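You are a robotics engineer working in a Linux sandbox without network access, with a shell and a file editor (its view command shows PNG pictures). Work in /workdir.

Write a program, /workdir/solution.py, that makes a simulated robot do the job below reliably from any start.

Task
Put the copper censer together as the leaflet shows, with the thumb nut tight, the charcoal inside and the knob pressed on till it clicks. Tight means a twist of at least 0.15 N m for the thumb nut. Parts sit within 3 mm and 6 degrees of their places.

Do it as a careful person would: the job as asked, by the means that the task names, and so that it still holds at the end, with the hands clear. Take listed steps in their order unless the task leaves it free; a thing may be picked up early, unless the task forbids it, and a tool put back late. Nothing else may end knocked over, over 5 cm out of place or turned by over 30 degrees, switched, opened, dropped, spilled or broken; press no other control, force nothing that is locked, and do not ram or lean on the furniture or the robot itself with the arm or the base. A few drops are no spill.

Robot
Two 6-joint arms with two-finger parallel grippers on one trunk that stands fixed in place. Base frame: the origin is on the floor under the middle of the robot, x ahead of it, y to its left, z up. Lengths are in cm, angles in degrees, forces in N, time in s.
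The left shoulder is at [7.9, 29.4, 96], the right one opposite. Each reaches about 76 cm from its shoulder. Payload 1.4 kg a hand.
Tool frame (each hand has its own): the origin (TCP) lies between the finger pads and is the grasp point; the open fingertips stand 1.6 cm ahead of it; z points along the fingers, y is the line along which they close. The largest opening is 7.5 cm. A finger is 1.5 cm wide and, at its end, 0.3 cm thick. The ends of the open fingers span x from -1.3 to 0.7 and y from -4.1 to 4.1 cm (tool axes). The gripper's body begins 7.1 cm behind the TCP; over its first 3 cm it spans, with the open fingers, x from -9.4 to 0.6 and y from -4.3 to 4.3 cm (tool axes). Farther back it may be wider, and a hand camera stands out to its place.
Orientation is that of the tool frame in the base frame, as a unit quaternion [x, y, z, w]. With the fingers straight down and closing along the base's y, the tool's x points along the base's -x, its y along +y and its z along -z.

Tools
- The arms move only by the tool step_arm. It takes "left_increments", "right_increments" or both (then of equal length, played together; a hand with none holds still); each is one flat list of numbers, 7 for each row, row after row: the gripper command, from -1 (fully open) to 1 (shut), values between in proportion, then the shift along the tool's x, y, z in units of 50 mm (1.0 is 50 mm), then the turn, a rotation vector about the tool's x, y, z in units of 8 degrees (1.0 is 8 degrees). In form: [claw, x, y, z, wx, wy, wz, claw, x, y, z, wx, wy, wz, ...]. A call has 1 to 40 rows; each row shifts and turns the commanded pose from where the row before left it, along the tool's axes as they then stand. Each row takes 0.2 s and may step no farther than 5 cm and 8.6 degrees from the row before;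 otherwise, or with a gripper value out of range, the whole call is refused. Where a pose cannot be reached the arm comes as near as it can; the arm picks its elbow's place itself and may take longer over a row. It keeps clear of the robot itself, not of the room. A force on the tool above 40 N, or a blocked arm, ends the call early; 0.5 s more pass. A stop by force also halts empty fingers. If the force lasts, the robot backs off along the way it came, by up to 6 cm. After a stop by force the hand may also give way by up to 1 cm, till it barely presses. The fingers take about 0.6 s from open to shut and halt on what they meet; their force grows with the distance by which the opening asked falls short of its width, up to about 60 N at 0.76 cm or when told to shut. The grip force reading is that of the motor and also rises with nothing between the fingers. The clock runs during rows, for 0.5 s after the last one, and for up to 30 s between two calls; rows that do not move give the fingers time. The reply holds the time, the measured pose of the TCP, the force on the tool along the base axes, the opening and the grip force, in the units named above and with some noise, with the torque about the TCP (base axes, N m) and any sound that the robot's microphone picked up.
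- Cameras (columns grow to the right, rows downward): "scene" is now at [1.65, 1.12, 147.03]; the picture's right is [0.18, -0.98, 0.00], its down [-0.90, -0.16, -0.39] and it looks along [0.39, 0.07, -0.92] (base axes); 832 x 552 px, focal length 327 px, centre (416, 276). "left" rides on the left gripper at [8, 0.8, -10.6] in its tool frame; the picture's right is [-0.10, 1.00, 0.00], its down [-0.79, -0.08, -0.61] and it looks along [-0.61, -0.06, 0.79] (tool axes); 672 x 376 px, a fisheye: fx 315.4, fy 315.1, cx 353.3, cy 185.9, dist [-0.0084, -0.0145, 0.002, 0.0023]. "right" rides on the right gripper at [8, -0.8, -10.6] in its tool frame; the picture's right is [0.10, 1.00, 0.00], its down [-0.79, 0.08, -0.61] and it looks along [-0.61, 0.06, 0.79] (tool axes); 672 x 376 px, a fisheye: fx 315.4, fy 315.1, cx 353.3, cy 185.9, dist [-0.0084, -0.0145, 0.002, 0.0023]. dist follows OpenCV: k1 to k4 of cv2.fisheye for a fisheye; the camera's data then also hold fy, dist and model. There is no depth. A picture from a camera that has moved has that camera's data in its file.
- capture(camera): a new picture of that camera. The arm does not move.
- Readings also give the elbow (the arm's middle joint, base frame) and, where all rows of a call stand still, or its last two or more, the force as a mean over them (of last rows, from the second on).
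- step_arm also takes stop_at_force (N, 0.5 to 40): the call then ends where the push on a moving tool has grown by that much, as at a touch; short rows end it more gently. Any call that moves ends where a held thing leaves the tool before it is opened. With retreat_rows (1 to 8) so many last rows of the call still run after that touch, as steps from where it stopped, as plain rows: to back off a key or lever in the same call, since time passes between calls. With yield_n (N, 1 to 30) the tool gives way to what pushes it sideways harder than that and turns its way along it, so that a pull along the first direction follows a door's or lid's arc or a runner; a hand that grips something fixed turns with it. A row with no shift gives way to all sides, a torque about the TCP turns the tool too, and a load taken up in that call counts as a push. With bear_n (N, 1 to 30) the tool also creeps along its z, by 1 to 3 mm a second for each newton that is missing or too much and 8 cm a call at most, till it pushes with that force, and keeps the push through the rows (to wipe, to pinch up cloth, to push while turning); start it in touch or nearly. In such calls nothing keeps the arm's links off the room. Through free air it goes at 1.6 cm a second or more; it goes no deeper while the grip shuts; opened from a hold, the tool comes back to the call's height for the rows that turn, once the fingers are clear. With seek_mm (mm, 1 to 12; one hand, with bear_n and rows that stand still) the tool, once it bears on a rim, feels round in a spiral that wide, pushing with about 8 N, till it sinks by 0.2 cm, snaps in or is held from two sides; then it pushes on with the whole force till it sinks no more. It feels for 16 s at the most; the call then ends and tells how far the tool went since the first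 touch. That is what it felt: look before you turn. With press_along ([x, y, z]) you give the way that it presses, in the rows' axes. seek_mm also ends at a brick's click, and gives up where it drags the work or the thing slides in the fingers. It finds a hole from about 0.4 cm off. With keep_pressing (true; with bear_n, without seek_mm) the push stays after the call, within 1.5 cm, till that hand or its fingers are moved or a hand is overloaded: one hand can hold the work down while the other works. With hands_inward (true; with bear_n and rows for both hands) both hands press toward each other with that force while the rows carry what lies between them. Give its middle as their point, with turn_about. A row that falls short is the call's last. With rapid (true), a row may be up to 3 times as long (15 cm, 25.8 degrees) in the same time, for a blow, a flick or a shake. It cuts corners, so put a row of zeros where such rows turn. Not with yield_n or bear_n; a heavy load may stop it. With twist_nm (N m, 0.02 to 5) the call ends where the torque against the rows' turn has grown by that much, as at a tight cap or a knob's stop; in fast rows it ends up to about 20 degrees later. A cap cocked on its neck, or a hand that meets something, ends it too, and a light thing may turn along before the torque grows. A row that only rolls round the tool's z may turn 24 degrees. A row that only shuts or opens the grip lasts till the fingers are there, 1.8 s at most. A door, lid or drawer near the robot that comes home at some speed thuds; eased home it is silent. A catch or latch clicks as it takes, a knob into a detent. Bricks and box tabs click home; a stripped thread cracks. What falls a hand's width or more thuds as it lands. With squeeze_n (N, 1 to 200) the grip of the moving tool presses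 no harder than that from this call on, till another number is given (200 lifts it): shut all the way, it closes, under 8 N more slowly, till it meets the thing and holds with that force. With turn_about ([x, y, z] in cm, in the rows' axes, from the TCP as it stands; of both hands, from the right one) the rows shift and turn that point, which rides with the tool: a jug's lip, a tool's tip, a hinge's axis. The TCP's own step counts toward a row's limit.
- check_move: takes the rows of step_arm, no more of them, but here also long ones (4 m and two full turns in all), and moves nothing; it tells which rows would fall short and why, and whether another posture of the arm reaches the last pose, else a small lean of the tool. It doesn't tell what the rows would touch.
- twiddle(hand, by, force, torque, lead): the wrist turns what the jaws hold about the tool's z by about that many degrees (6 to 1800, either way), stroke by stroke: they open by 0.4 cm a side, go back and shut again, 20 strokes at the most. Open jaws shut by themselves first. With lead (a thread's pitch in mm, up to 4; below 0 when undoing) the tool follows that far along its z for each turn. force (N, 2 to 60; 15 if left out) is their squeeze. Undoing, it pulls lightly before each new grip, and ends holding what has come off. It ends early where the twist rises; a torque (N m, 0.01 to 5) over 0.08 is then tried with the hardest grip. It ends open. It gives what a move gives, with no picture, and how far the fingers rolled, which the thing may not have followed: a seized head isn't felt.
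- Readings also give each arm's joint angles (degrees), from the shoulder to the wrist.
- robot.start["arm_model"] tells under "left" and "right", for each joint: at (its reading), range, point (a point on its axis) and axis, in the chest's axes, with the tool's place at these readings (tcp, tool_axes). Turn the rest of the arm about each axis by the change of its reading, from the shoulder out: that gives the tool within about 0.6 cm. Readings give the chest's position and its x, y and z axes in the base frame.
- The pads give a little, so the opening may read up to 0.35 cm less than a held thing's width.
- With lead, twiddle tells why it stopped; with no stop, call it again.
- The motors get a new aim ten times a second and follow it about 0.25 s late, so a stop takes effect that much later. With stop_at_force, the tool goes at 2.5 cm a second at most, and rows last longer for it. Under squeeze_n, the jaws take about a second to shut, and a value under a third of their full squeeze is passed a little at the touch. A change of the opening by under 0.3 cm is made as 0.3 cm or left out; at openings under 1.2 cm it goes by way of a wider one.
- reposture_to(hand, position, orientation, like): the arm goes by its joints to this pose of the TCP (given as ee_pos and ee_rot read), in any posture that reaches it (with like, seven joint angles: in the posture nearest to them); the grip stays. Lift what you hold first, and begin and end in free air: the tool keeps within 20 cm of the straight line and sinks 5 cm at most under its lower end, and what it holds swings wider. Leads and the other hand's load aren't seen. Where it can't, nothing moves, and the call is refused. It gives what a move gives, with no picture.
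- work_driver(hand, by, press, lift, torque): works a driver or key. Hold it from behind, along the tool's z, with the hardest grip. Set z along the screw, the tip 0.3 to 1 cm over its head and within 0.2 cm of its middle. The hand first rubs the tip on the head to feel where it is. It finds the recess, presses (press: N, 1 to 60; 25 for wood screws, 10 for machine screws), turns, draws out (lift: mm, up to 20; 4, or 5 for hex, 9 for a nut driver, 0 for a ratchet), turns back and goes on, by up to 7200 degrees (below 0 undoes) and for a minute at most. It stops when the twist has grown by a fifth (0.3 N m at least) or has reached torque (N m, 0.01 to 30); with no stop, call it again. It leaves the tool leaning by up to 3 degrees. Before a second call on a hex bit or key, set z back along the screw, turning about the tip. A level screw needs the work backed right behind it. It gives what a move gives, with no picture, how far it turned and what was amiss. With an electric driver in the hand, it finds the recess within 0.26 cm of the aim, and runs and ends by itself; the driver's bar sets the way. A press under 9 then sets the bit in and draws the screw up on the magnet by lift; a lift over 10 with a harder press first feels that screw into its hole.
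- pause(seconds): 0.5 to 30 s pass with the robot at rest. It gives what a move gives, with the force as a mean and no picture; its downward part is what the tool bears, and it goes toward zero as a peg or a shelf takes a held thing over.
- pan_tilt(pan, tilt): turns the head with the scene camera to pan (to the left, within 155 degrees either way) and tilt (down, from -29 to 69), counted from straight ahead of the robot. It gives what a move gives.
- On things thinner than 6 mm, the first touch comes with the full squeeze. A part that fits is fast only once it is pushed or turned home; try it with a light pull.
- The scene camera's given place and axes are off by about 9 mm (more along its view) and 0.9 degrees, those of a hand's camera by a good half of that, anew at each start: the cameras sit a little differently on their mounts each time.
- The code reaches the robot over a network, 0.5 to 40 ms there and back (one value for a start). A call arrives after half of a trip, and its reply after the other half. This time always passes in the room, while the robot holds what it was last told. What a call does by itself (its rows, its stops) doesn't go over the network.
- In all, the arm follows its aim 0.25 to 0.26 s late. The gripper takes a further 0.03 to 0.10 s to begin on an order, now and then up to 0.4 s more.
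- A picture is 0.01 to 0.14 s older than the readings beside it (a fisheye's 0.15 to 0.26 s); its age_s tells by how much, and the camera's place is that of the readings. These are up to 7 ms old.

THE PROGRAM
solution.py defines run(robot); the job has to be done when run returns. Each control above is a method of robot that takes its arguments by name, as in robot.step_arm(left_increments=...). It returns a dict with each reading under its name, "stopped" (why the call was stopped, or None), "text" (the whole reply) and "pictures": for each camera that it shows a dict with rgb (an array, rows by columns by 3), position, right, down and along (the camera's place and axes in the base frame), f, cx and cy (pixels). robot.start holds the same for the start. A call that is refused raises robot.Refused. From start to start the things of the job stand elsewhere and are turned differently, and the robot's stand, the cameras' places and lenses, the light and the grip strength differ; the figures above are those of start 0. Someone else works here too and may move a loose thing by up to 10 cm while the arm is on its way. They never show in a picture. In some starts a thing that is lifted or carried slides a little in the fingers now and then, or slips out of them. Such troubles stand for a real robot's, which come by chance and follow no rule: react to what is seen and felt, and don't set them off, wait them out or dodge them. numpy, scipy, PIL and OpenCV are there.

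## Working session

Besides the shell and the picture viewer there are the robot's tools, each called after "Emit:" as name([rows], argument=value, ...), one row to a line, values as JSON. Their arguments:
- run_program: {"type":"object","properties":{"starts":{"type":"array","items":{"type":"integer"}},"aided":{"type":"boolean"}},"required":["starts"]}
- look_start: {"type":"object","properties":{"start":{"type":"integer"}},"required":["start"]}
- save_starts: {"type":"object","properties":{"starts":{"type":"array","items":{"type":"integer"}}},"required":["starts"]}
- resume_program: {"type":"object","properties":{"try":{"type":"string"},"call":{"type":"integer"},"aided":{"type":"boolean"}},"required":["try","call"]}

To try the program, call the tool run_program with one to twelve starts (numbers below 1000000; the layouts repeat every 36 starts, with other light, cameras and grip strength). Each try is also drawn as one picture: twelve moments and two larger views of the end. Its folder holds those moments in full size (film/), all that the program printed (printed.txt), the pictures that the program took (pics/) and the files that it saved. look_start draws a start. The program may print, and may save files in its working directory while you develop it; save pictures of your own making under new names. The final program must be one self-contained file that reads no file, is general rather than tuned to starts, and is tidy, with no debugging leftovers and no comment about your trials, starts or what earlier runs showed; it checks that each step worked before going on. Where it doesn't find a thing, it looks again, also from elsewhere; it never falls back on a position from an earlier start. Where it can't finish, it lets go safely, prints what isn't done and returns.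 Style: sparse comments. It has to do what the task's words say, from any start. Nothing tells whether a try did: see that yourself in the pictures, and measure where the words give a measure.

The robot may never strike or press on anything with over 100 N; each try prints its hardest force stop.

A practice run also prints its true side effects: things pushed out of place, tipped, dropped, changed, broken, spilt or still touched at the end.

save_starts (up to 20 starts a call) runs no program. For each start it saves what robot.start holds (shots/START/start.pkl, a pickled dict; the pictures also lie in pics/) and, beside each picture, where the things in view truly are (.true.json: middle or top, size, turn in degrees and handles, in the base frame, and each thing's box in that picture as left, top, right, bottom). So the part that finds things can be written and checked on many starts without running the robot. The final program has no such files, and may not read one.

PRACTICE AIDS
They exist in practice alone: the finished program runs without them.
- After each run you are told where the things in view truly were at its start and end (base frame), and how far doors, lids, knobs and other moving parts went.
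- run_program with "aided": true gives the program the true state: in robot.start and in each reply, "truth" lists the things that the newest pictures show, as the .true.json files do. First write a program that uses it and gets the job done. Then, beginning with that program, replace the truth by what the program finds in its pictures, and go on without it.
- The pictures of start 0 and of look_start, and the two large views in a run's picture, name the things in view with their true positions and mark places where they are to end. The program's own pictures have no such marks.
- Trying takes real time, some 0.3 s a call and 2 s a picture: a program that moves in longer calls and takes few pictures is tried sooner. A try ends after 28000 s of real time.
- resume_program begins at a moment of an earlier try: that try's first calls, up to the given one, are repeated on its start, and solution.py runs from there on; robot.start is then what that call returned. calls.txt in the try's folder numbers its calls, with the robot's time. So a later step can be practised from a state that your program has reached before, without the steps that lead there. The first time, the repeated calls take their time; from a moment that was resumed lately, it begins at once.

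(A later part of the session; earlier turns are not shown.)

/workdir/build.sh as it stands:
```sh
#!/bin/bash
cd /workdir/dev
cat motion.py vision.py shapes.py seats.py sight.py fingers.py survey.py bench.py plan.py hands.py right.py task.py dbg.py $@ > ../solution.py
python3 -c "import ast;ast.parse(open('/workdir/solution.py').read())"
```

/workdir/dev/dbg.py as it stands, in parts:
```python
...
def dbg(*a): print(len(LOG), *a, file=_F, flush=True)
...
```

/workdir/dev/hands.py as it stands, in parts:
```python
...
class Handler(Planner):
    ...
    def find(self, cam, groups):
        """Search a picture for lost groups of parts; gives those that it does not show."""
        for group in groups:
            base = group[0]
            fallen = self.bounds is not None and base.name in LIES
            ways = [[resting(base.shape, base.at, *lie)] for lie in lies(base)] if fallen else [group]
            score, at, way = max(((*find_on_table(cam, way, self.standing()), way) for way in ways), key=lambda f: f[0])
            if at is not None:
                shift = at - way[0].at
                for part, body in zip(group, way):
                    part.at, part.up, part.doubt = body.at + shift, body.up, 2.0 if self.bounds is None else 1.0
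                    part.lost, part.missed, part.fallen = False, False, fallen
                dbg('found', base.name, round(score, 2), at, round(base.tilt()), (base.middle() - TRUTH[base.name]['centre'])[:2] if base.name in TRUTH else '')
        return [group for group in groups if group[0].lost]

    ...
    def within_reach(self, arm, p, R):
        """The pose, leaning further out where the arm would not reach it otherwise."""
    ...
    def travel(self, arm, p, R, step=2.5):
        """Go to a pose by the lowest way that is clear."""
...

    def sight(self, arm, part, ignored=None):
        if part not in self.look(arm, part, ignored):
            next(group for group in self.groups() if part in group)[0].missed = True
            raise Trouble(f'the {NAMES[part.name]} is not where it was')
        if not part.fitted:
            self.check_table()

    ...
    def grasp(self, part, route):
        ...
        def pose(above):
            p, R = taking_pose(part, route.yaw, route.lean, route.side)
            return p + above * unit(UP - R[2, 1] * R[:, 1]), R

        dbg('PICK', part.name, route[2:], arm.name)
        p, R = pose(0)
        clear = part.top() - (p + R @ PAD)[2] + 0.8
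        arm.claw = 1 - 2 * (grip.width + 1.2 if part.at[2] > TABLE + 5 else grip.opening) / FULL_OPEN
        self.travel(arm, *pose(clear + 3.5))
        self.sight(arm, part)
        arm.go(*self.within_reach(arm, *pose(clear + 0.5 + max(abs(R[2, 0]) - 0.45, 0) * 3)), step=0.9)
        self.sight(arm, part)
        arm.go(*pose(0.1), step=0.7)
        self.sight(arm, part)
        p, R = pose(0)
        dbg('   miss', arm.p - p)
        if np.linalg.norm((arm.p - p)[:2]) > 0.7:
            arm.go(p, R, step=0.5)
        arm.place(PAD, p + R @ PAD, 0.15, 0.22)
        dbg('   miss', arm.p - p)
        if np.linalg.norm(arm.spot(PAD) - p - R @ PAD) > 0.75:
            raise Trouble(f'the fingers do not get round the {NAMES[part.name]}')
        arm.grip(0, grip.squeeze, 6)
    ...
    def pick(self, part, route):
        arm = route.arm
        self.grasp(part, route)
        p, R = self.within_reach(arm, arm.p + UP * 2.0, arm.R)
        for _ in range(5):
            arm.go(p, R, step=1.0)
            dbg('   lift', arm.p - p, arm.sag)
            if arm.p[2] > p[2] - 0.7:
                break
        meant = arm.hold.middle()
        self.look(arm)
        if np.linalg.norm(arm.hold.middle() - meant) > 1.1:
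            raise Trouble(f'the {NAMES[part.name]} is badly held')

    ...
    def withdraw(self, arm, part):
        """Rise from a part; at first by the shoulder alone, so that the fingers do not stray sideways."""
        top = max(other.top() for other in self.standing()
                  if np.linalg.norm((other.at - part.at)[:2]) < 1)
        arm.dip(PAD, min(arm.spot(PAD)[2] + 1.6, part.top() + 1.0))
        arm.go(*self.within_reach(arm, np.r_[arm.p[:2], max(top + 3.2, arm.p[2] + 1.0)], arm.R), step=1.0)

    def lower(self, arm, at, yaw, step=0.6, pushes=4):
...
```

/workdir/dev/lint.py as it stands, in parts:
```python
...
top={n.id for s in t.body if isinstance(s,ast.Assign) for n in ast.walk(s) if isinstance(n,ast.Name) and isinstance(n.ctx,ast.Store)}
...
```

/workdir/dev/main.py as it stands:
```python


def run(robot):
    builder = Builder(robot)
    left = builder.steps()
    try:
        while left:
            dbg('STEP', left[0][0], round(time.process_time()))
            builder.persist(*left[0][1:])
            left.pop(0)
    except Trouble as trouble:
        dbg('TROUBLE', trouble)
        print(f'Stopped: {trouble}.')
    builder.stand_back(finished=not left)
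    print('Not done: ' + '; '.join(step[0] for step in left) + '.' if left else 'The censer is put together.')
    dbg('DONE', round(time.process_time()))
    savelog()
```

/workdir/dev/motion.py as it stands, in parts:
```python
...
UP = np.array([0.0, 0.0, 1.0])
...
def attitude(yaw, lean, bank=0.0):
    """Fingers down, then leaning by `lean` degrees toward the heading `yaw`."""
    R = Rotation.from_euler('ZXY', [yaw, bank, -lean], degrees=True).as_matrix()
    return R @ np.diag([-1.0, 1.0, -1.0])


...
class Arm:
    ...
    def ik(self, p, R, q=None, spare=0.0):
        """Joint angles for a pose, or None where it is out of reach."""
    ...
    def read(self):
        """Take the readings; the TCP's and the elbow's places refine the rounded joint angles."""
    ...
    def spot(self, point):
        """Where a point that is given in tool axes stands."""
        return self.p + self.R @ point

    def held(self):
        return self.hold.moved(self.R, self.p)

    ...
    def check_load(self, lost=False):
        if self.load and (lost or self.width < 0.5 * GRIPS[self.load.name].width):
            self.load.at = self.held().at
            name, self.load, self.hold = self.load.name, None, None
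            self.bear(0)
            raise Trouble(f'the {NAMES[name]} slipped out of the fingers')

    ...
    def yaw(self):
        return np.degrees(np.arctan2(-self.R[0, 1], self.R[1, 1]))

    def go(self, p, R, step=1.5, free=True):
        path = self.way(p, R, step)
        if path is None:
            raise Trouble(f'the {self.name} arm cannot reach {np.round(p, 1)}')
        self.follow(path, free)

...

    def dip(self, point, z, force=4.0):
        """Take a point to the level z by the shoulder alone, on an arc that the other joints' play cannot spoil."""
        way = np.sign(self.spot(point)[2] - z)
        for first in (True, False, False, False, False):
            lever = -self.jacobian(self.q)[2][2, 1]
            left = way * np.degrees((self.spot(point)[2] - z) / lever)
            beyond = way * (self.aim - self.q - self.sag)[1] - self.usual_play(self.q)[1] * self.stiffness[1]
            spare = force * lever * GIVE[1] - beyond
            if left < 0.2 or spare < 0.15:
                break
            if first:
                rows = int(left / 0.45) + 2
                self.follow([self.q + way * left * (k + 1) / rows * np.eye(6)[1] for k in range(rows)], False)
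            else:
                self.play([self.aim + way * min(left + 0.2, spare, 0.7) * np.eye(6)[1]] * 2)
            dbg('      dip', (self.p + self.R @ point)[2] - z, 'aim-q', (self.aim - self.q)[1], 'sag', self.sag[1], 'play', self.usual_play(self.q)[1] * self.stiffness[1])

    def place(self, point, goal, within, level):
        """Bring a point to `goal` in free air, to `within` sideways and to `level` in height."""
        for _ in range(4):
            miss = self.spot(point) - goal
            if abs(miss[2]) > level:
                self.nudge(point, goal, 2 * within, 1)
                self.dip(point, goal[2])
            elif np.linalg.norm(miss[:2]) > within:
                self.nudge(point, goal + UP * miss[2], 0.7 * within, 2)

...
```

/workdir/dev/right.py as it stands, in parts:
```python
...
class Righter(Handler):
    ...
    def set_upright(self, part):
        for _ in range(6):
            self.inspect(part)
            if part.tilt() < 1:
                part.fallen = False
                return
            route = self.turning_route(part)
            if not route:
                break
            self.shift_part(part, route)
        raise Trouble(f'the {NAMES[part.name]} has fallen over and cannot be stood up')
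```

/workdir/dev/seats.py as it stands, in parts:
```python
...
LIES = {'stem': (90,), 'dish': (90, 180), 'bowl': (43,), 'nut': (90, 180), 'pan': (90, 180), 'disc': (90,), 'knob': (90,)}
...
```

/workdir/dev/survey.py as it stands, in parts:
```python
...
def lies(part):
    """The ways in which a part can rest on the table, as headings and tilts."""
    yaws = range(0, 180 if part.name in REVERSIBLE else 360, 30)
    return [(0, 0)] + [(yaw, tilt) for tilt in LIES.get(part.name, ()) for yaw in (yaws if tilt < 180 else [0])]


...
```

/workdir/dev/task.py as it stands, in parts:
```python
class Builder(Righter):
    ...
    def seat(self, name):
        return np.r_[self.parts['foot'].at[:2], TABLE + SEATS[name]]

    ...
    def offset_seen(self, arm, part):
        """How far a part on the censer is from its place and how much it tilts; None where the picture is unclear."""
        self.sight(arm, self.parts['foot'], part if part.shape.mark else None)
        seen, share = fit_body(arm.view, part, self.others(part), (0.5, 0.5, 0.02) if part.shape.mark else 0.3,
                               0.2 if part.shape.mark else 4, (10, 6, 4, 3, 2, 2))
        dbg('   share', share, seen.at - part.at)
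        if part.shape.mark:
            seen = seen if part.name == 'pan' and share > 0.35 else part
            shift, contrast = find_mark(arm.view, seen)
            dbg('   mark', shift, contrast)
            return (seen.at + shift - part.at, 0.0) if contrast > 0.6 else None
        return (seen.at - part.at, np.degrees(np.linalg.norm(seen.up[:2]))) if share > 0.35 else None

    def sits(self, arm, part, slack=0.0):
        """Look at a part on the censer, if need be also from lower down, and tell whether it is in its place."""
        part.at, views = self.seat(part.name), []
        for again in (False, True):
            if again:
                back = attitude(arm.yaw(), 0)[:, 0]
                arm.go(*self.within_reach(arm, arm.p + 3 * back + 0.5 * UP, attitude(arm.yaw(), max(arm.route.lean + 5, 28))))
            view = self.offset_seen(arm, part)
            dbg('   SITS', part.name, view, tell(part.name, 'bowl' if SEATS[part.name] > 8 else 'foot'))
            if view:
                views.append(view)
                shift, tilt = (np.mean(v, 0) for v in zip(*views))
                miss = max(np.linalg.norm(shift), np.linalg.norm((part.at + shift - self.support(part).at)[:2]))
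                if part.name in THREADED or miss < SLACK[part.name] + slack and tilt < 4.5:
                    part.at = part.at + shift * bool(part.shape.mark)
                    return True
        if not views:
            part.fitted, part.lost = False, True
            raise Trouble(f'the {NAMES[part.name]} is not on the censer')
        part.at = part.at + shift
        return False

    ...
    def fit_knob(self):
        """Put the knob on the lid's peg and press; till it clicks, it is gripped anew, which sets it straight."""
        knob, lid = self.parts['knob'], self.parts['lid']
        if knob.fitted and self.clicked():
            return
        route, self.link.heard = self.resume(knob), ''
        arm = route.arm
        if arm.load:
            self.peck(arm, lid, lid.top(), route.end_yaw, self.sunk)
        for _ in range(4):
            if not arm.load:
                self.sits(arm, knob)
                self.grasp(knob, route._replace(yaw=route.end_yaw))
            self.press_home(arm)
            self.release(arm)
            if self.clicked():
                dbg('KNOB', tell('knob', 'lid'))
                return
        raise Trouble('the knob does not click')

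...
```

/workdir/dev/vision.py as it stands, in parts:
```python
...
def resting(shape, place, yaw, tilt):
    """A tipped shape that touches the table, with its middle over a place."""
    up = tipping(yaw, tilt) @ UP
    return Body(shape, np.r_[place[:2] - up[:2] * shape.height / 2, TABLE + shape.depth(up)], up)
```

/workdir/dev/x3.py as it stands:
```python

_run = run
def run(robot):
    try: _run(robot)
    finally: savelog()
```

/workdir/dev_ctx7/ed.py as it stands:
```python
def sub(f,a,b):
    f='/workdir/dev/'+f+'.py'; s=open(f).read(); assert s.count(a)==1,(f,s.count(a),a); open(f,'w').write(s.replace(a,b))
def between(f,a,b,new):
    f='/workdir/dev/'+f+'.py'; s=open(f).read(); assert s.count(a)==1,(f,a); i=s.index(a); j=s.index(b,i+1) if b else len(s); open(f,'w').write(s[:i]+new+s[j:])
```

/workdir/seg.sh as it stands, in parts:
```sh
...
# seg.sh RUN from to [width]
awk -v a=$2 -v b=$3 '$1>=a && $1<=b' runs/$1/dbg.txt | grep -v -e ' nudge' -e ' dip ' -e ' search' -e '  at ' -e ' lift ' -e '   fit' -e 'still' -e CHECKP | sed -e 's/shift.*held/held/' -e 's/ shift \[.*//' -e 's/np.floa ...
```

View /workdir/pics/m1.png

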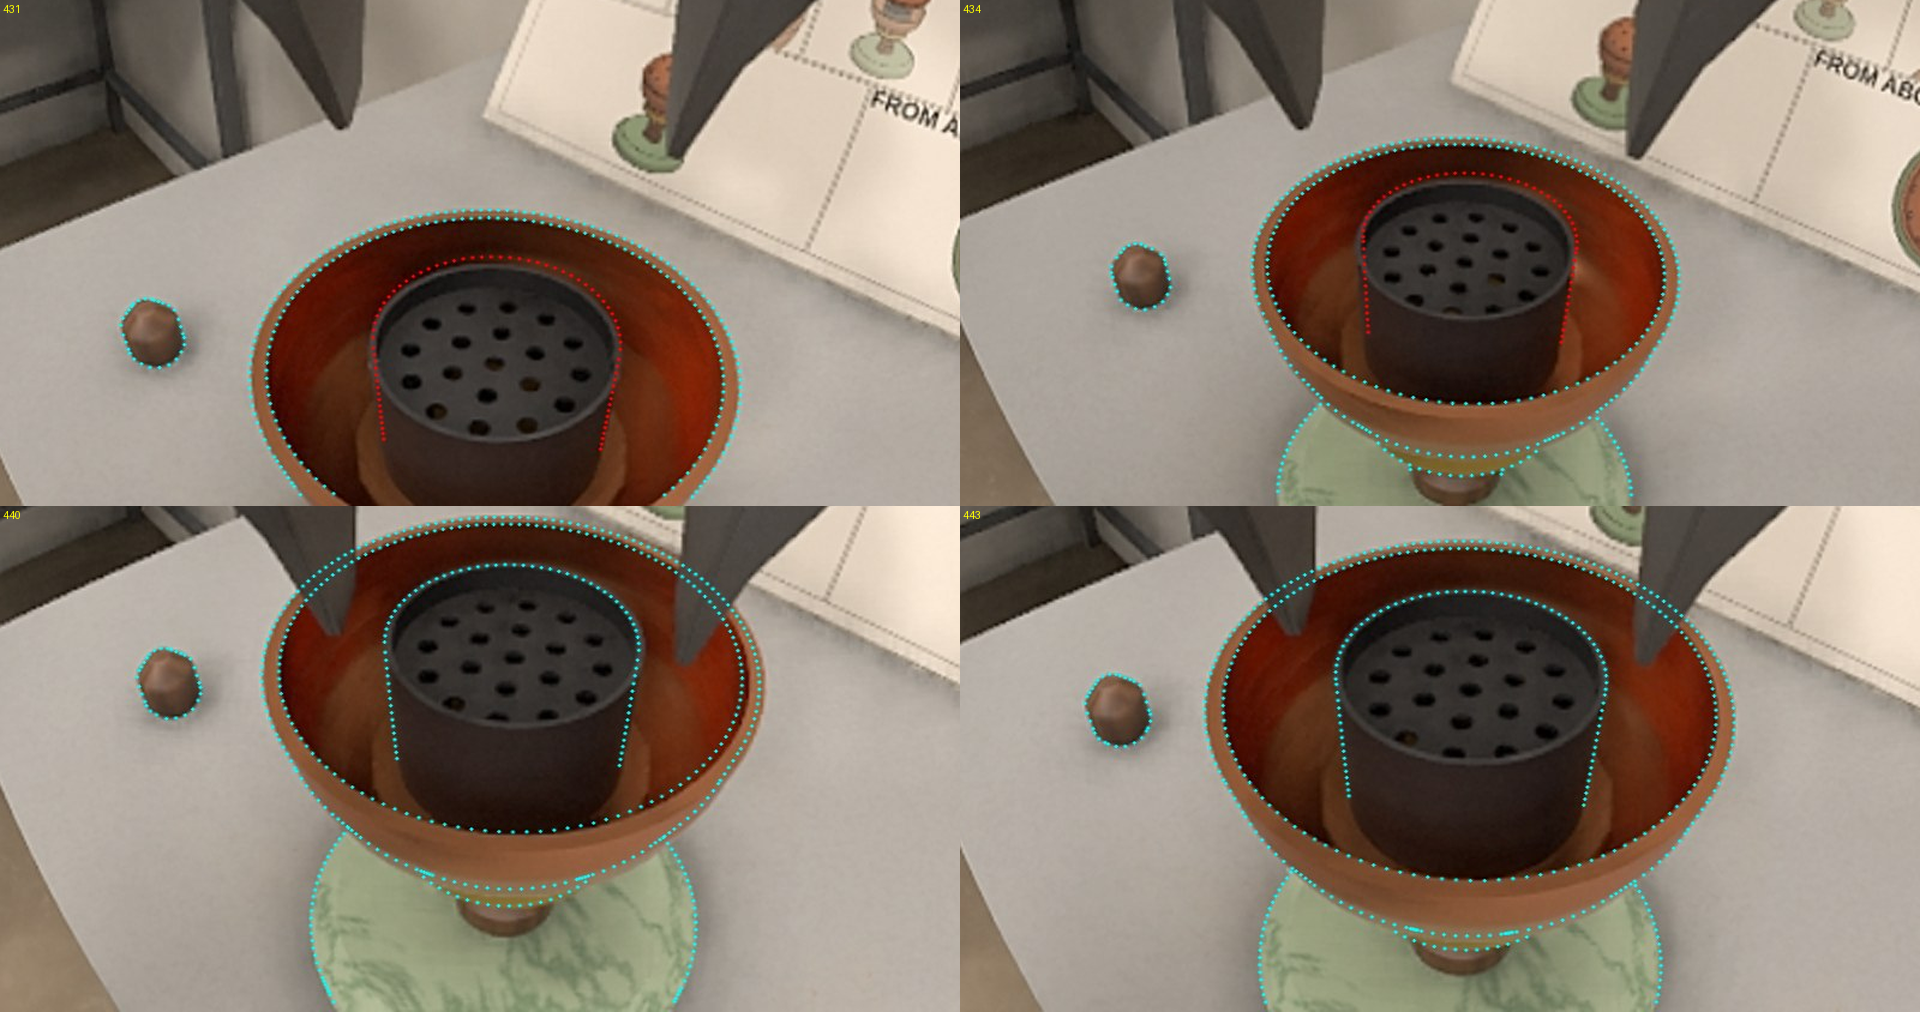

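```bash
cd /workdir; cat > /tmp/e.py <<'E'
exec(open('/workdir/dev/ed.py').read())
sub('motion',"            self.load.at = self.held().at\n","            self.load.at[:2] = self.held().at[:2]\n")
sub('hands','''            fallen = self.bounds is not None and base.name in LIES
            ways = [[resting(base.shape, base.at, *lie)] for lie in lies(base)] if fallen else [group]
''','''            fallen = self.bounds is not None and base.name in LIES
            ways = [group] if base.fitted else [[resting(base.shape, base.at, *lie)] for lie in (lies(base) if fallen else [(0, 0)])]
''')
sub('motion','def dip(self, point, z, force=4.0):','def dip(self, point, z, force=4.0, free=False):')
sub('motion',"for k in range(rows)], False)","for k in range(rows)], free)")
sub('motion','''        for _ in range(4):
            miss = self.spot(point) - goal
''','''        for _ in range(6):
            miss = self.spot(point) - goal
''')
sub('motion',"                self.dip(point, goal[2])\n","                self.dip(point, goal[2], free=True)\n")
sub('hands','''        self.travel(arm, *pose(clear + 3.5))
        self.sight(arm, part)
''','''        self.travel(arm, *pose(clear + 3.5))
        self.sight(arm, part)
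        for _ in range(4):
            if not part.fallen and arm.ik(*pose(0), spare=2.3) is None:
                route = route._replace(lean=route.lean + 1.5)
                dbg('   leaning', route.lean)
''')
sub('hands','''        arm.go(*self.within_reach(arm, np.r_[arm.p[:2], max(top + 3.2, arm.p[2] + 1.0)], arm.R), step=1.0)
''','''        self.rise(arm, max(top + 3.2, arm.p[2] + 1.0))
''')
between('hands','''        p, R = self.within_reach(arm, arm.p + UP * 2.0, arm.R)''','''        meant =''','''        self.rise(arm, arm.p[2] + 2.0)
''')
sub('hands','''    def sight(self, arm, part, ignored=None):''','''    def rise(self, arm, z):
        p, R = self.within_reach(arm, np.r_[arm.p[:2], z], arm.R)
        for _ in range(5):
            arm.go(p, R, step=1.0)
            dbg('   lift', arm.p - p, arm.sag)
            if arm.p[2] > z - 0.7:
                break

    def sight(self, arm, part, ignored=None):''')
sub('task','''                back = attitude(arm.yaw(), 0)[:, 0]
                arm.go(*self.within_reach(arm, arm.p + 3 * back + 0.5 * UP, attitude(arm.yaw(), max(arm.route.lean + 5, 28))))
''','''                p = np.r_[part.at[:2], max(part.top() + 4.5, arm.p[2])] + 3 * attitude(arm.yaw(), 0)[:, 0]
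                arm.go(*self.within_reach(arm, p, attitude(arm.yaw(), max(arm.route.lean + 5, 28))))
''')
sub('task','''part if part.shape.mark else None)
''','''part if part.shape.mark else None)
        part.at = self.seat(part.name)
''')
E
python3 /tmp/e.py; ./build.sh main.py x3.py; python3 dev/lint.py; grep -n 'def sits' -A24 dev/task.py; grep -h -A0 -e LIES -e PICK runs/036_start240/dbg.txt | sed 's/np.float64//g' | cut -c1-150 | sed -n 4,12p
```

```text
undefined names set()
self attrs undefined set()
unused set()
caught unused locals {'z', 'base'}
unused consts set()
133:    def sits(self, arm, part, slack=0.0):
134-        """Look at a part on the censer, if need be also from lower down, and tell whether it is in its place."""
135-        part.at, views = self.seat(part.name), []
136-        for again in (False, True):
137-            if again:
138-                p = np.r_[part.at[:2], max(part.top() + 4.5, arm.p[2])] + 3 * attitude(arm.yaw(), 0)[:, 0]
139-                arm.go(*self.within_reach(arm, p, attitude(arm.yaw(), max(arm.route.lean + 5, 28))))
140-            view = self.offset_seen(arm, part)
141-            dbg('   SITS', part.name, view, tell(part.name, 'bowl' if SEATS[part.name] > 8 else 'foot'))
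142-            if view:
143-                views.append(view)
144-                shift, tilt = (np.mean(v, 0) for v in zip(*views))
145-                miss = max(np.linalg.norm(shift), np.linalg.norm((part.at + shift - self.support(part).at)[:2]))
146-                if part.name in THREADED or miss < SLACK[part.name] + slack and tilt < 4.5:
147-                    part.at = part.at + shift * bool(part.shape.mark)
148-                    return True
149-        if not views:
150-            part.fitted, part.lost = False, True
151-            raise Trouble(f'the {NAMES[part.name]} is not on the censer')
152-        part.at = part.at + shift
153-        return False
154-
155-    def support(self, part):
156-        return self.parts[SUPPORTS.get(part.name, 'foot')]
157-
--
52 PICK stem (19, 0, (19.389228123239842), (40.13364180905994), array([44.78,  2.68, 76.4 ]), 0) right
--
94 PICK dish (15, 0, (-5.265762805463071), (-34.93504423023721), array([45.36,  2.5 , 80.4 ]), 0) left
--
131 PICK bowl (19, 1, (-16.82053309663046), (-34.926073608428055), array([45.09,  2.7 , 80.67]), 0) left
--
186 PICK nut (38, 0, (-52.78463751715897), (-8.707146459692037), array([54.8 , 22.52, 74.  ]), 0) left
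--
```

```bash
cd /workdir && ls && wc -l dev/*.py | tail -60 && cat build.sh final.py
```

```text
build.sh
dev
dev_ctx5
dev_ctx6
dev_ctx7
final.py
ov.sh
ov2.sh
pics
runs
seg.sh
sh2.sh
shots
show.sh
solution.py
start0
     3 dev/ck.py
     3 dev/ck_018_197.py
    44 dev/dbg.py
     4 dev/ed.py
    24 dev/errmodel.py
    49 dev/fingers.py
    49 dev/fingfit.py
   245 dev/hands.py
    86 dev/lib.py
    20 dev/lint.py
    13 dev/looks.py
    17 dev/main.py
     3 dev/mkres.py
    17 dev/mont.py
   355 dev/motion.py
   196 dev/motion_old.py
   237 dev/plan.py
    44 dev/plantest.py
    20 dev/plot.py
    98 dev/right.py
    14 dev/seats.py
    21 dev/shapes.py
   176 dev/sight.py
    77 dev/survey.py
    21 dev/t1.py
    34 dev/t10.py
    26 dev/t11.py
    15 dev/t12.py
    18 dev/t13.py
    14 dev/t14.py
     8 dev/t15.py
    13 dev/t16.py
    15 dev/t2.py
    26 dev/t20.py
    23 dev/t21.py
    11 dev/t22.py
    23 dev/t23.py
     8 dev/t24.py
    13 dev/t25.py
    28 dev/t26.py
    33 dev/t27.py
    17 dev/t28.py
    18 dev/t29.py
     5 dev/t3.py
    25 dev/t4.py
    10 dev/t5.py
    21 dev/t6.py
    16 dev/t7.py
    14 dev/t8.py
    11 dev/t9.py
   403 dev/task.py
    13 dev/top.py
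    16 dev/tq.py
   191 dev/vision.py
    37 dev/x1.py
    38 dev/x2.py
     5 dev/x3.py
    22 dev/x4.py
    37 dev/x5.py
  3371 total
#!/bin/bash
cd /workdir/dev
cat motion.py vision.py shapes.py seats.py sight.py fingers.py survey.py bench.py plan.py hands.py right.py task.py dbg.py $@ > ../solution.py
python3 -c "import ast;ast.parse(open('/workdir/solution.py').read())"
import re, ast
order = 'head motion vision shapes seats sight fingers survey bench plan hands right task main'.split()
import os
s = ''.join(open(f'/workdir/dev/{n}.py').read() for n in order if os.path.exists(f'/workdir/dev/{n}.py'))
s = ''.join(l for l in s.splitlines(True) if not re.match(r'\s*(dbg|dbg_look|checkpoint|savelog)\(', l))
ast.parse(s); assert not re.search(r'dbg|TRUTH|tell\(|checkpoint', s)
open('/workdir/solution.py', 'w').write(s); print(len(s.splitlines()), 'lines; longest', max(map(len, s.splitlines())))
```

```bash
cd /workdir && cat dev/motion.py
```

```text
from collections import namedtuple

import numpy as np
import cv2
from scipy.spatial.transform import Rotation

TABLE = 74.0
UP = np.array([0.0, 0.0, 1.0])
MOVING = [0, 1, 3, 4, 5, 6]
PLAY = np.array([0.45, 0.038, 0.037, 0.95, 0.85, 0.85])
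GIVE = np.array([0, 0.009, 0.005, 0.02, 0.03, 0.03])
FULL_OPEN = 7.5


def turn(v):
    return cv2.Rodrigues(np.asarray(v, float))[0]


def turn_of(R):
    return Rotation.from_matrix(R).as_rotvec()


def unit(v):
    return v / np.linalg.norm(v, axis=-1, keepdims=True)


def eased(rows):
    """Shares of a move, one for each row, slow at both ends."""
    n = int(1.4 * rows) + 1
    u = np.arange(1, n + 1) / n
    return 0.25 * u + 0.75 * u * u * (3 - 2 * u)


def attitude(yaw, lean, bank=0.0):
    """Fingers down, then leaning by `lean` degrees toward the heading `yaw`."""
    R = Rotation.from_euler('ZXY', [yaw, bank, -lean], degrees=True).as_matrix()
    return R @ np.diag([-1.0, 1.0, -1.0])


def tipping(yaw, tilt):
    """The turn that tips a thing as a hand leans."""
    return attitude(yaw, tilt) @ attitude(yaw, 0).T


class Trouble(Exception):
    pass


class Arm:
    """One arm. Poses are true ones, as far as its camera tells; moves make up for the play in each joint."""

    def __init__(self, link, name):
        self.link, self.name = link, name
        model = link.state['arm_model'][name]
        chest = np.array(link.state['chest position'], float)
        self.zero = np.array(model['at'])[MOVING]
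        self.limits = np.array(model['range'])[MOVING]
        self.points = np.array(model['point'])[MOVING] + chest
        self.axes = unit(np.array(model['axis'])[MOVING])
        self.tcp = np.array(model['tcp']) + chest
        self.tool = Rotation.from_matrix(np.array(model['tool_axes']).T).as_matrix()
        self.base = self.points[0, :2]
        self.side = 1 if self.base[1] > 0 else -1
        self.claw = -1.0
        self.shift, self.twist = np.zeros(3), np.zeros(3)
        self.sag, self.stiffness, self.weight = np.zeros(6), np.ones(6), 0.0
        self.doubt = np.diag(np.r_[[0.5] * 3, [0.05] * 3] ** 2)
        self.load = self.hold = self.hold_seen = self.route = self.mount = self.grey = self.view = None
        self.read()
        self.aim, self.seen_from = self.q.copy(), self.p

    def chain(self, q):
        """The tool's pose as the motors tell it, with each joint's axis and a point on that."""
        R, t, axes, points = np.eye(3), np.zeros(3), [], []
        for a, p, d in zip(self.axes, self.points, np.radians(q - self.zero)):
            axes.append(R @ a)
            points.append(R @ p + t)
            Q = turn(a * d)
            t, R = t + R @ (p - Q @ p), R @ Q
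        return R @ self.tcp + t, R @ self.tool, np.array(axes), np.array(points)

    def jacobian(self, q):
        p, R, axes, points = self.chain(q)
        return p + self.shift, turn(self.twist @ axes[3:]) @ R, np.vstack([np.cross(axes, p - points).T, axes.T])

    def fk(self, q):
        p, R, axes, _ = self.chain(q)
        return p + self.shift, turn(self.twist @ axes[3:]) @ R

    def ik(self, p, R, q=None, spare=0.0):
        """Joint angles for a pose, or None where it is out of reach."""
        q = np.array([-self.side * self.heading(p), 25, 90, 55, 90, 0] if q is None else q, float)
        weight = np.array([1, 1, 1, 20, 20, 20.0])
        low, high = self.limits[:, 0] + 2 + spare, self.limits[:, 1] - 2 - spare
        low[2] = 24 + 6 * spare
        for _ in range(25):
            p0, R0, J = self.jacobian(q)
            e, J = np.r_[p - p0, turn_of(R @ R0.T)] * weight, J * weight[:, None]
            if np.abs(e).max() < 2e-3:
                return q
            d = np.degrees(np.linalg.solve(J.T @ J + 0.05 * np.eye(6), J.T @ e))
            q = np.clip(q + d * min(1, 25 / np.abs(d).max()), low, high)
        return None

    def reaches(self, p, R, rise):
        q = self.ik(p, R, spare=2)
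        return q is not None and self.ik(p + UP * rise, R, q, spare=1) is not None

    def heading(self, p):
        return np.degrees(np.arctan2(p[1] - self.base[1], p[0] - self.base[0]))

    def read(self):
        """Take the readings; the TCP's and the elbow's places refine the rounded joint angles."""
        s, n = self.link.state, self.name
        q = np.array(s[n + '_joint angles'])[MOVING]
        p, R, axes, points = self.chain(q)
        elbow = np.zeros((3, 6))
        elbow[:, :2] = np.cross(axes[:2], points[2] - points[:2]).T
        read = Rotation.from_quat(s[n + '_ee_rot']).as_matrix()
        A = np.vstack([np.cross(axes, p - points).T / 0.01, axes.T / 7e-4, elbow / 0.015, np.eye(6) / 5e-4])
        b = np.r_[(s[n + '_ee_pos'] - p) / 0.01, turn_of(read @ R.T) / 7e-4,
                  (s[n + '_elbow'] - points[2]) / 0.015, np.zeros(6)]
        self.q = q + np.degrees(np.linalg.lstsq(A, b, rcond=None)[0])
        self.p, self.R = self.fk(self.q)
        self.width = s[n + '_gripper_width']

    def correct(self, shift, twist):
        self.shift = self.shift + shift
        self.twist = self.twist + np.linalg.solve(self.chain(self.q)[2][3:].T, twist)
        self.p, self.R = self.fk(self.q)

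    def spot(self, point):
        """Where a point that is given in tool axes stands."""
        return self.p + self.R @ point

    def held(self):
        return self.hold.moved(self.R, self.p)

    def play(self, aims, **options):
        """Send a list of joint aims as rows."""
        for i in range(0, len(aims), 40):
            rows, (p0, R0) = [], self.chain(self.aim)[:2]
            for q in aims[i:i + 40]:
                p, R = self.chain(q)[:2]
                rows += [self.claw, *(R0.T @ (p - p0) / 5), *(np.degrees(turn_of(R0.T @ R)) / 8)]
                p0, R0 = p, R
            stopped = self.link.call('step_arm', **{self.name + '_increments': [float(v) for v in rows]}, **options)['stopped']
            self.aim = self.q.copy() if stopped else q
            self.check_load('left the tool' in (stopped or ''))
            if stopped:
                raise Trouble(stopped)

    def check_load(self, lost=False):
        if self.load and (lost or self.width < 0.5 * GRIPS[self.load.name].width):
            self.load.at[:2] = self.held().at[:2]
            name, self.load, self.hold = self.load.name, None, None
            self.bear(0)
            raise Trouble(f'the {NAMES[name]} slipped out of the fingers')

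    def bear(self, weight):
        self.sag = self.sag + GIVE * self.jacobian(self.q)[2][2] * (weight - self.weight)
        self.weight = weight

    def usual_play(self, q):
        """Each joint's play; at the shoulder and the elbow it grows with the load that they bear."""
        p, _, _, points = self.chain(q)
        play = PLAY.copy()
        play[1:3] *= np.maximum(np.linalg.norm((p - points[1:3])[:, :2], axis=1), 18) * (1 + self.weight / 30)
        return play

    def follow(self, path, free=True, force=0.0):
        """Run through a joint path, leading each joint by its play in the way that it goes; press down with `force`."""
        start, begun, path = self.q.copy(), self.p, np.array(path)
        idle = np.abs(path - start).max(0) < 0.15
        lead = self.aim - start - self.sag + GIVE * self.jacobian(start)[2][2] * force
        anchor, aims = start.copy(), []
        for q in path:
            going, play = np.abs(q - anchor) > 0.06, self.usual_play(q) * self.stiffness
            wanted = np.where(going, np.sign(q - anchor) * play, np.clip(lead, -play, play))
            lead = lead + np.clip(wanted * ~idle - lead, -2.5, 2.5)
            anchor = np.where(going, q, anchor)
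            aims.append(np.where(idle, start, q) + self.sag + lead - GIVE * self.jacobian(q)[2][2] * force)
        self.play(self.in_steps(aims + aims[-1:]))
        if free:
            late = path[-1] - (path[-4] if len(path) > 3 else start)
            driven = ~idle & (np.abs(late) > 0.15) & (np.sign(late) == np.sign(lead))
            off = self.aim - self.q - self.sag
            slid = idle & (np.abs(self.q - start) > 0.3)
            miss = np.where(driven, path[-1] - self.q, off - np.clip(off, -1.3 * play, 1.3 * play) * ~slid)
            share = np.where(driven, np.clip(np.linalg.norm(self.p - begun) / 15, 0.2, 0.7), 0.7)
            self.sag = self.sag + (0.7 + share) / 2 * miss
            self.stiffness = np.clip(self.stiffness * (1 + np.sign(lead) * (0.7 - share) / 2 * miss / play), 0.6, 1.5)

    def in_steps(self, aims):
        out, last = [], self.aim
        for q in aims:
            (p0, R0), (p1, R1) = self.fk(last), self.fk(q)
            n = int(max(np.linalg.norm(p1 - p0) / 4.5, np.degrees(np.linalg.norm(turn_of(R0.T @ R1))) / 8)) + 1
            out += [last + (q - last) * (k + 1) / n for k in range(n)]
            last = q
        return out

    def line(self, p, R, step, q=None):
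        """Joint path along a straight line, eased at both ends; None where part of it is out of reach."""
        q = self.q if q is None else q
        p0, R0 = self.fk(q)
        w = turn_of(R @ R0.T)
        path = []
        for u in eased(max(np.linalg.norm(p - p0) / step, np.degrees(np.linalg.norm(w)) / (2.0 + step))):
            q = self.ik(p0 + u * (p - p0), turn(u * w) @ R0, q)
            if q is None:
                return None
            path.append(q)
        return path

    def sweep(self, goal, step=3.0, q=None):
        """Joint path straight in the joints."""
        q = self.q if q is None else q
        rows = max(np.linalg.norm(self.fk(goal)[0] - self.fk(q)[0]) / step, np.abs(goal - q).max() / (2.0 + step))
        return [q + u * (goal - q) for u in eased(rows)]

    def way(self, p, R, step, q=None):
        """A straight line where the arm can follow one, else a sweep; None where the pose is out of reach."""
        goal = self.ik(p, R)
        return self.line(p, R, step, q) or (None if goal is None else self.sweep(goal, step, q))

    def orbit(self, centre, roll, p, R, rise=0.0, step=8):
        """Joint path that turns the pose (p, R) about an upright axis till the hand's roll is about `roll`."""
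        path, q, angle = [], self.q, self.roll() - roll
        off, askew = self.p - p, turn_of(self.R @ R.T)
        for u in eased(abs(angle) / step):
            Q, fade = turn(np.radians(angle) * u * UP), max(1 - 2 * u, 0)
            q = self.ik(centre + Q @ (p + fade * off - centre) + UP * rise * u, Q @ turn(fade * askew) @ R, q)
            if q is None:
                break
            path.append(q)
        if not path:
            raise Trouble(f'the {self.name} arm has no room to turn')
        return path

    def roll(self):
        """The last joint's angle, clockwise as the hand looks."""
        return self.q[5] * np.sign(self.axes[5] @ self.tool[:, 2])

    def yaw(self):
        return np.degrees(np.arctan2(-self.R[0, 1], self.R[1, 1]))

    def go(self, p, R, step=1.5, free=True):
        path = self.way(p, R, step)
        if path is None:
            raise Trouble(f'the {self.name} arm cannot reach {np.round(p, 1)}')
        self.follow(path, free)

    def turns_to(self, point, goal):
        """The turns of the shoulder and the wrist alone that bring a point of the tool (tool axes) to `goal`."""
        q = self.q.copy()
        for _ in range(4):
            p, R, J = self.jacobian(q)
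            J = J[:3] + np.cross(J[3:].T, R @ point).T
            q[[1, 3, 4]] += np.degrees(np.linalg.solve(J[:, [1, 3, 4]], goal - p - R @ point))
        return q - self.q

    def nudge(self, point, goal, within=0.05, tries=6):
        """Set the wrist so that the shoulder alone will lower a point to `goal`. A run-up makes joints stop truly."""
        for _ in range(tries):
            need = self.turns_to(point, goal) * [0, 0, 0, 1, 1, 0]
            need *= np.abs(need) > np.degrees(within / 24)
            if not need.any():
                return
            back = np.where(np.abs(need) < 1.5, need - 2.0 * (need != 0), 0)
            rows = int(np.abs(need - back).max() / 0.7) + 1
            self.follow([self.q + back * u for u in (0.5, 1, 1) if back.any()]
                        + [self.q + back + (need - back) * min(k / rows, 1) for k in range(1, rows + 2)])
            dbg('      nudge', need[3:5], '->', self.turns_to(point, goal)[3:5], 'stiff', self.stiffness[3:5])

    def dip(self, point, z, force=4.0, free=False):
        """Take a point to the level z by the shoulder alone, on an arc that the other joints' play cannot spoil."""
        way = np.sign(self.spot(point)[2] - z)
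        for first in (True, False, False, False, False):
            lever = -self.jacobian(self.q)[2][2, 1]
            left = way * np.degrees((self.spot(point)[2] - z) / lever)
            beyond = way * (self.aim - self.q - self.sag)[1] - self.usual_play(self.q)[1] * self.stiffness[1]
            spare = force * lever * GIVE[1] - beyond
            if left < 0.2 or spare < 0.15:
                break
            if first:
                rows = int(left / 0.45) + 2
                self.follow([self.q + way * left * (k + 1) / rows * np.eye(6)[1] for k in range(rows)], free)
            else:
                self.play([self.aim + way * min(left + 0.2, spare, 0.7) * np.eye(6)[1]] * 2)
            dbg('      dip', (self.p + self.R @ point)[2] - z, 'aim-q', (self.aim - self.q)[1], 'sag', self.sag[1], 'play', self.usual_play(self.q)[1] * self.stiffness[1])

    def place(self, point, goal, within, level):
        """Bring a point to `goal` in free air, to `within` sideways and to `level` in height."""
        for _ in range(6):
            miss = self.spot(point) - goal
            if abs(miss[2]) > level:
                self.nudge(point, goal, 2 * within, 1)
                self.dip(point, goal[2], free=True)
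            elif np.linalg.norm(miss[:2]) > within:
                self.nudge(point, goal + UP * miss[2], 0.7 * within, 2)

    def stir(self, small, large, turns=2):
        """Lead the wrist round a spiral from `small` to `large` degrees, and back to where it began."""
        u = np.arange(1, 6 * turns + 1) / (6 * turns)
        angle = 2 * np.pi * (turns * u + large)
        aims = np.tile(self.aim, (len(u) + 2, 1))
        aims[:-2, 3:5] += (small + (large - small) * u[:, None]) * np.c_[np.cos(angle), np.sin(angle)]
        self.play(list(aims))

    def push(self, way, rows=2):
        """Move the aim by `way`, whatever the arm does: it gives way, so this sets how hard it presses."""
        step = np.degrees(np.linalg.solve(self.jacobian(self.q)[2], np.r_[way, 0, 0, 0]))
        self.play([self.aim + step * (k + 1) / rows for k in range(rows)])

    def press(self, point, force):
        """Push straight down with a point of the tool: each joint's aim leads by what its share of the force needs."""
        _, R, J = self.jacobian(self.q)
        lever = -(J[:3] + np.cross(J[3:].T, R @ point).T)[2]
        load = GIVE * lever * force
        goal = self.q + self.sag + load + np.clip(load, -self.usual_play(self.q), self.usual_play(self.q))
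        self.play([self.aim + u * (goal - self.aim) for u in eased(max(np.abs(goal - self.aim).max(), 2))])

    def rest(self):
        """Wait till the arm has stopped creeping."""
        for _ in range(4):
            before = self.p
            self.link.call('pause', seconds=0.5)
            self.check_load()
            if np.linalg.norm(self.p - before) < 0.06:
                break

    def grip(self, width, squeeze=200, rows=2):
        self.claw = float(np.clip(1 - 2 * width / FULL_OPEN, -1, 1))
        self.play([self.aim] * rows, squeeze_n=squeeze)


class Link:
    """The robot, with its newest readings."""

    def __init__(self, robot):
        self.robot, self.state, self.arms, self.heard = robot, robot.start, [], ''
        self.arms = [Arm(self, 'left'), Arm(self, 'right')]

    def call(self, control, **arguments):
        try:
            reply = getattr(self.robot, control)(**arguments)
        except self.robot.Refused as refusal:
            raise Trouble(f'{control} was refused: {refusal}') from refusal
        self.heard += str(reply.get('heard', ''))
        if 'left_ee_pos' in reply:
            self.state = reply
            for arm in self.arms:
                arm.read()
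        return reply
```

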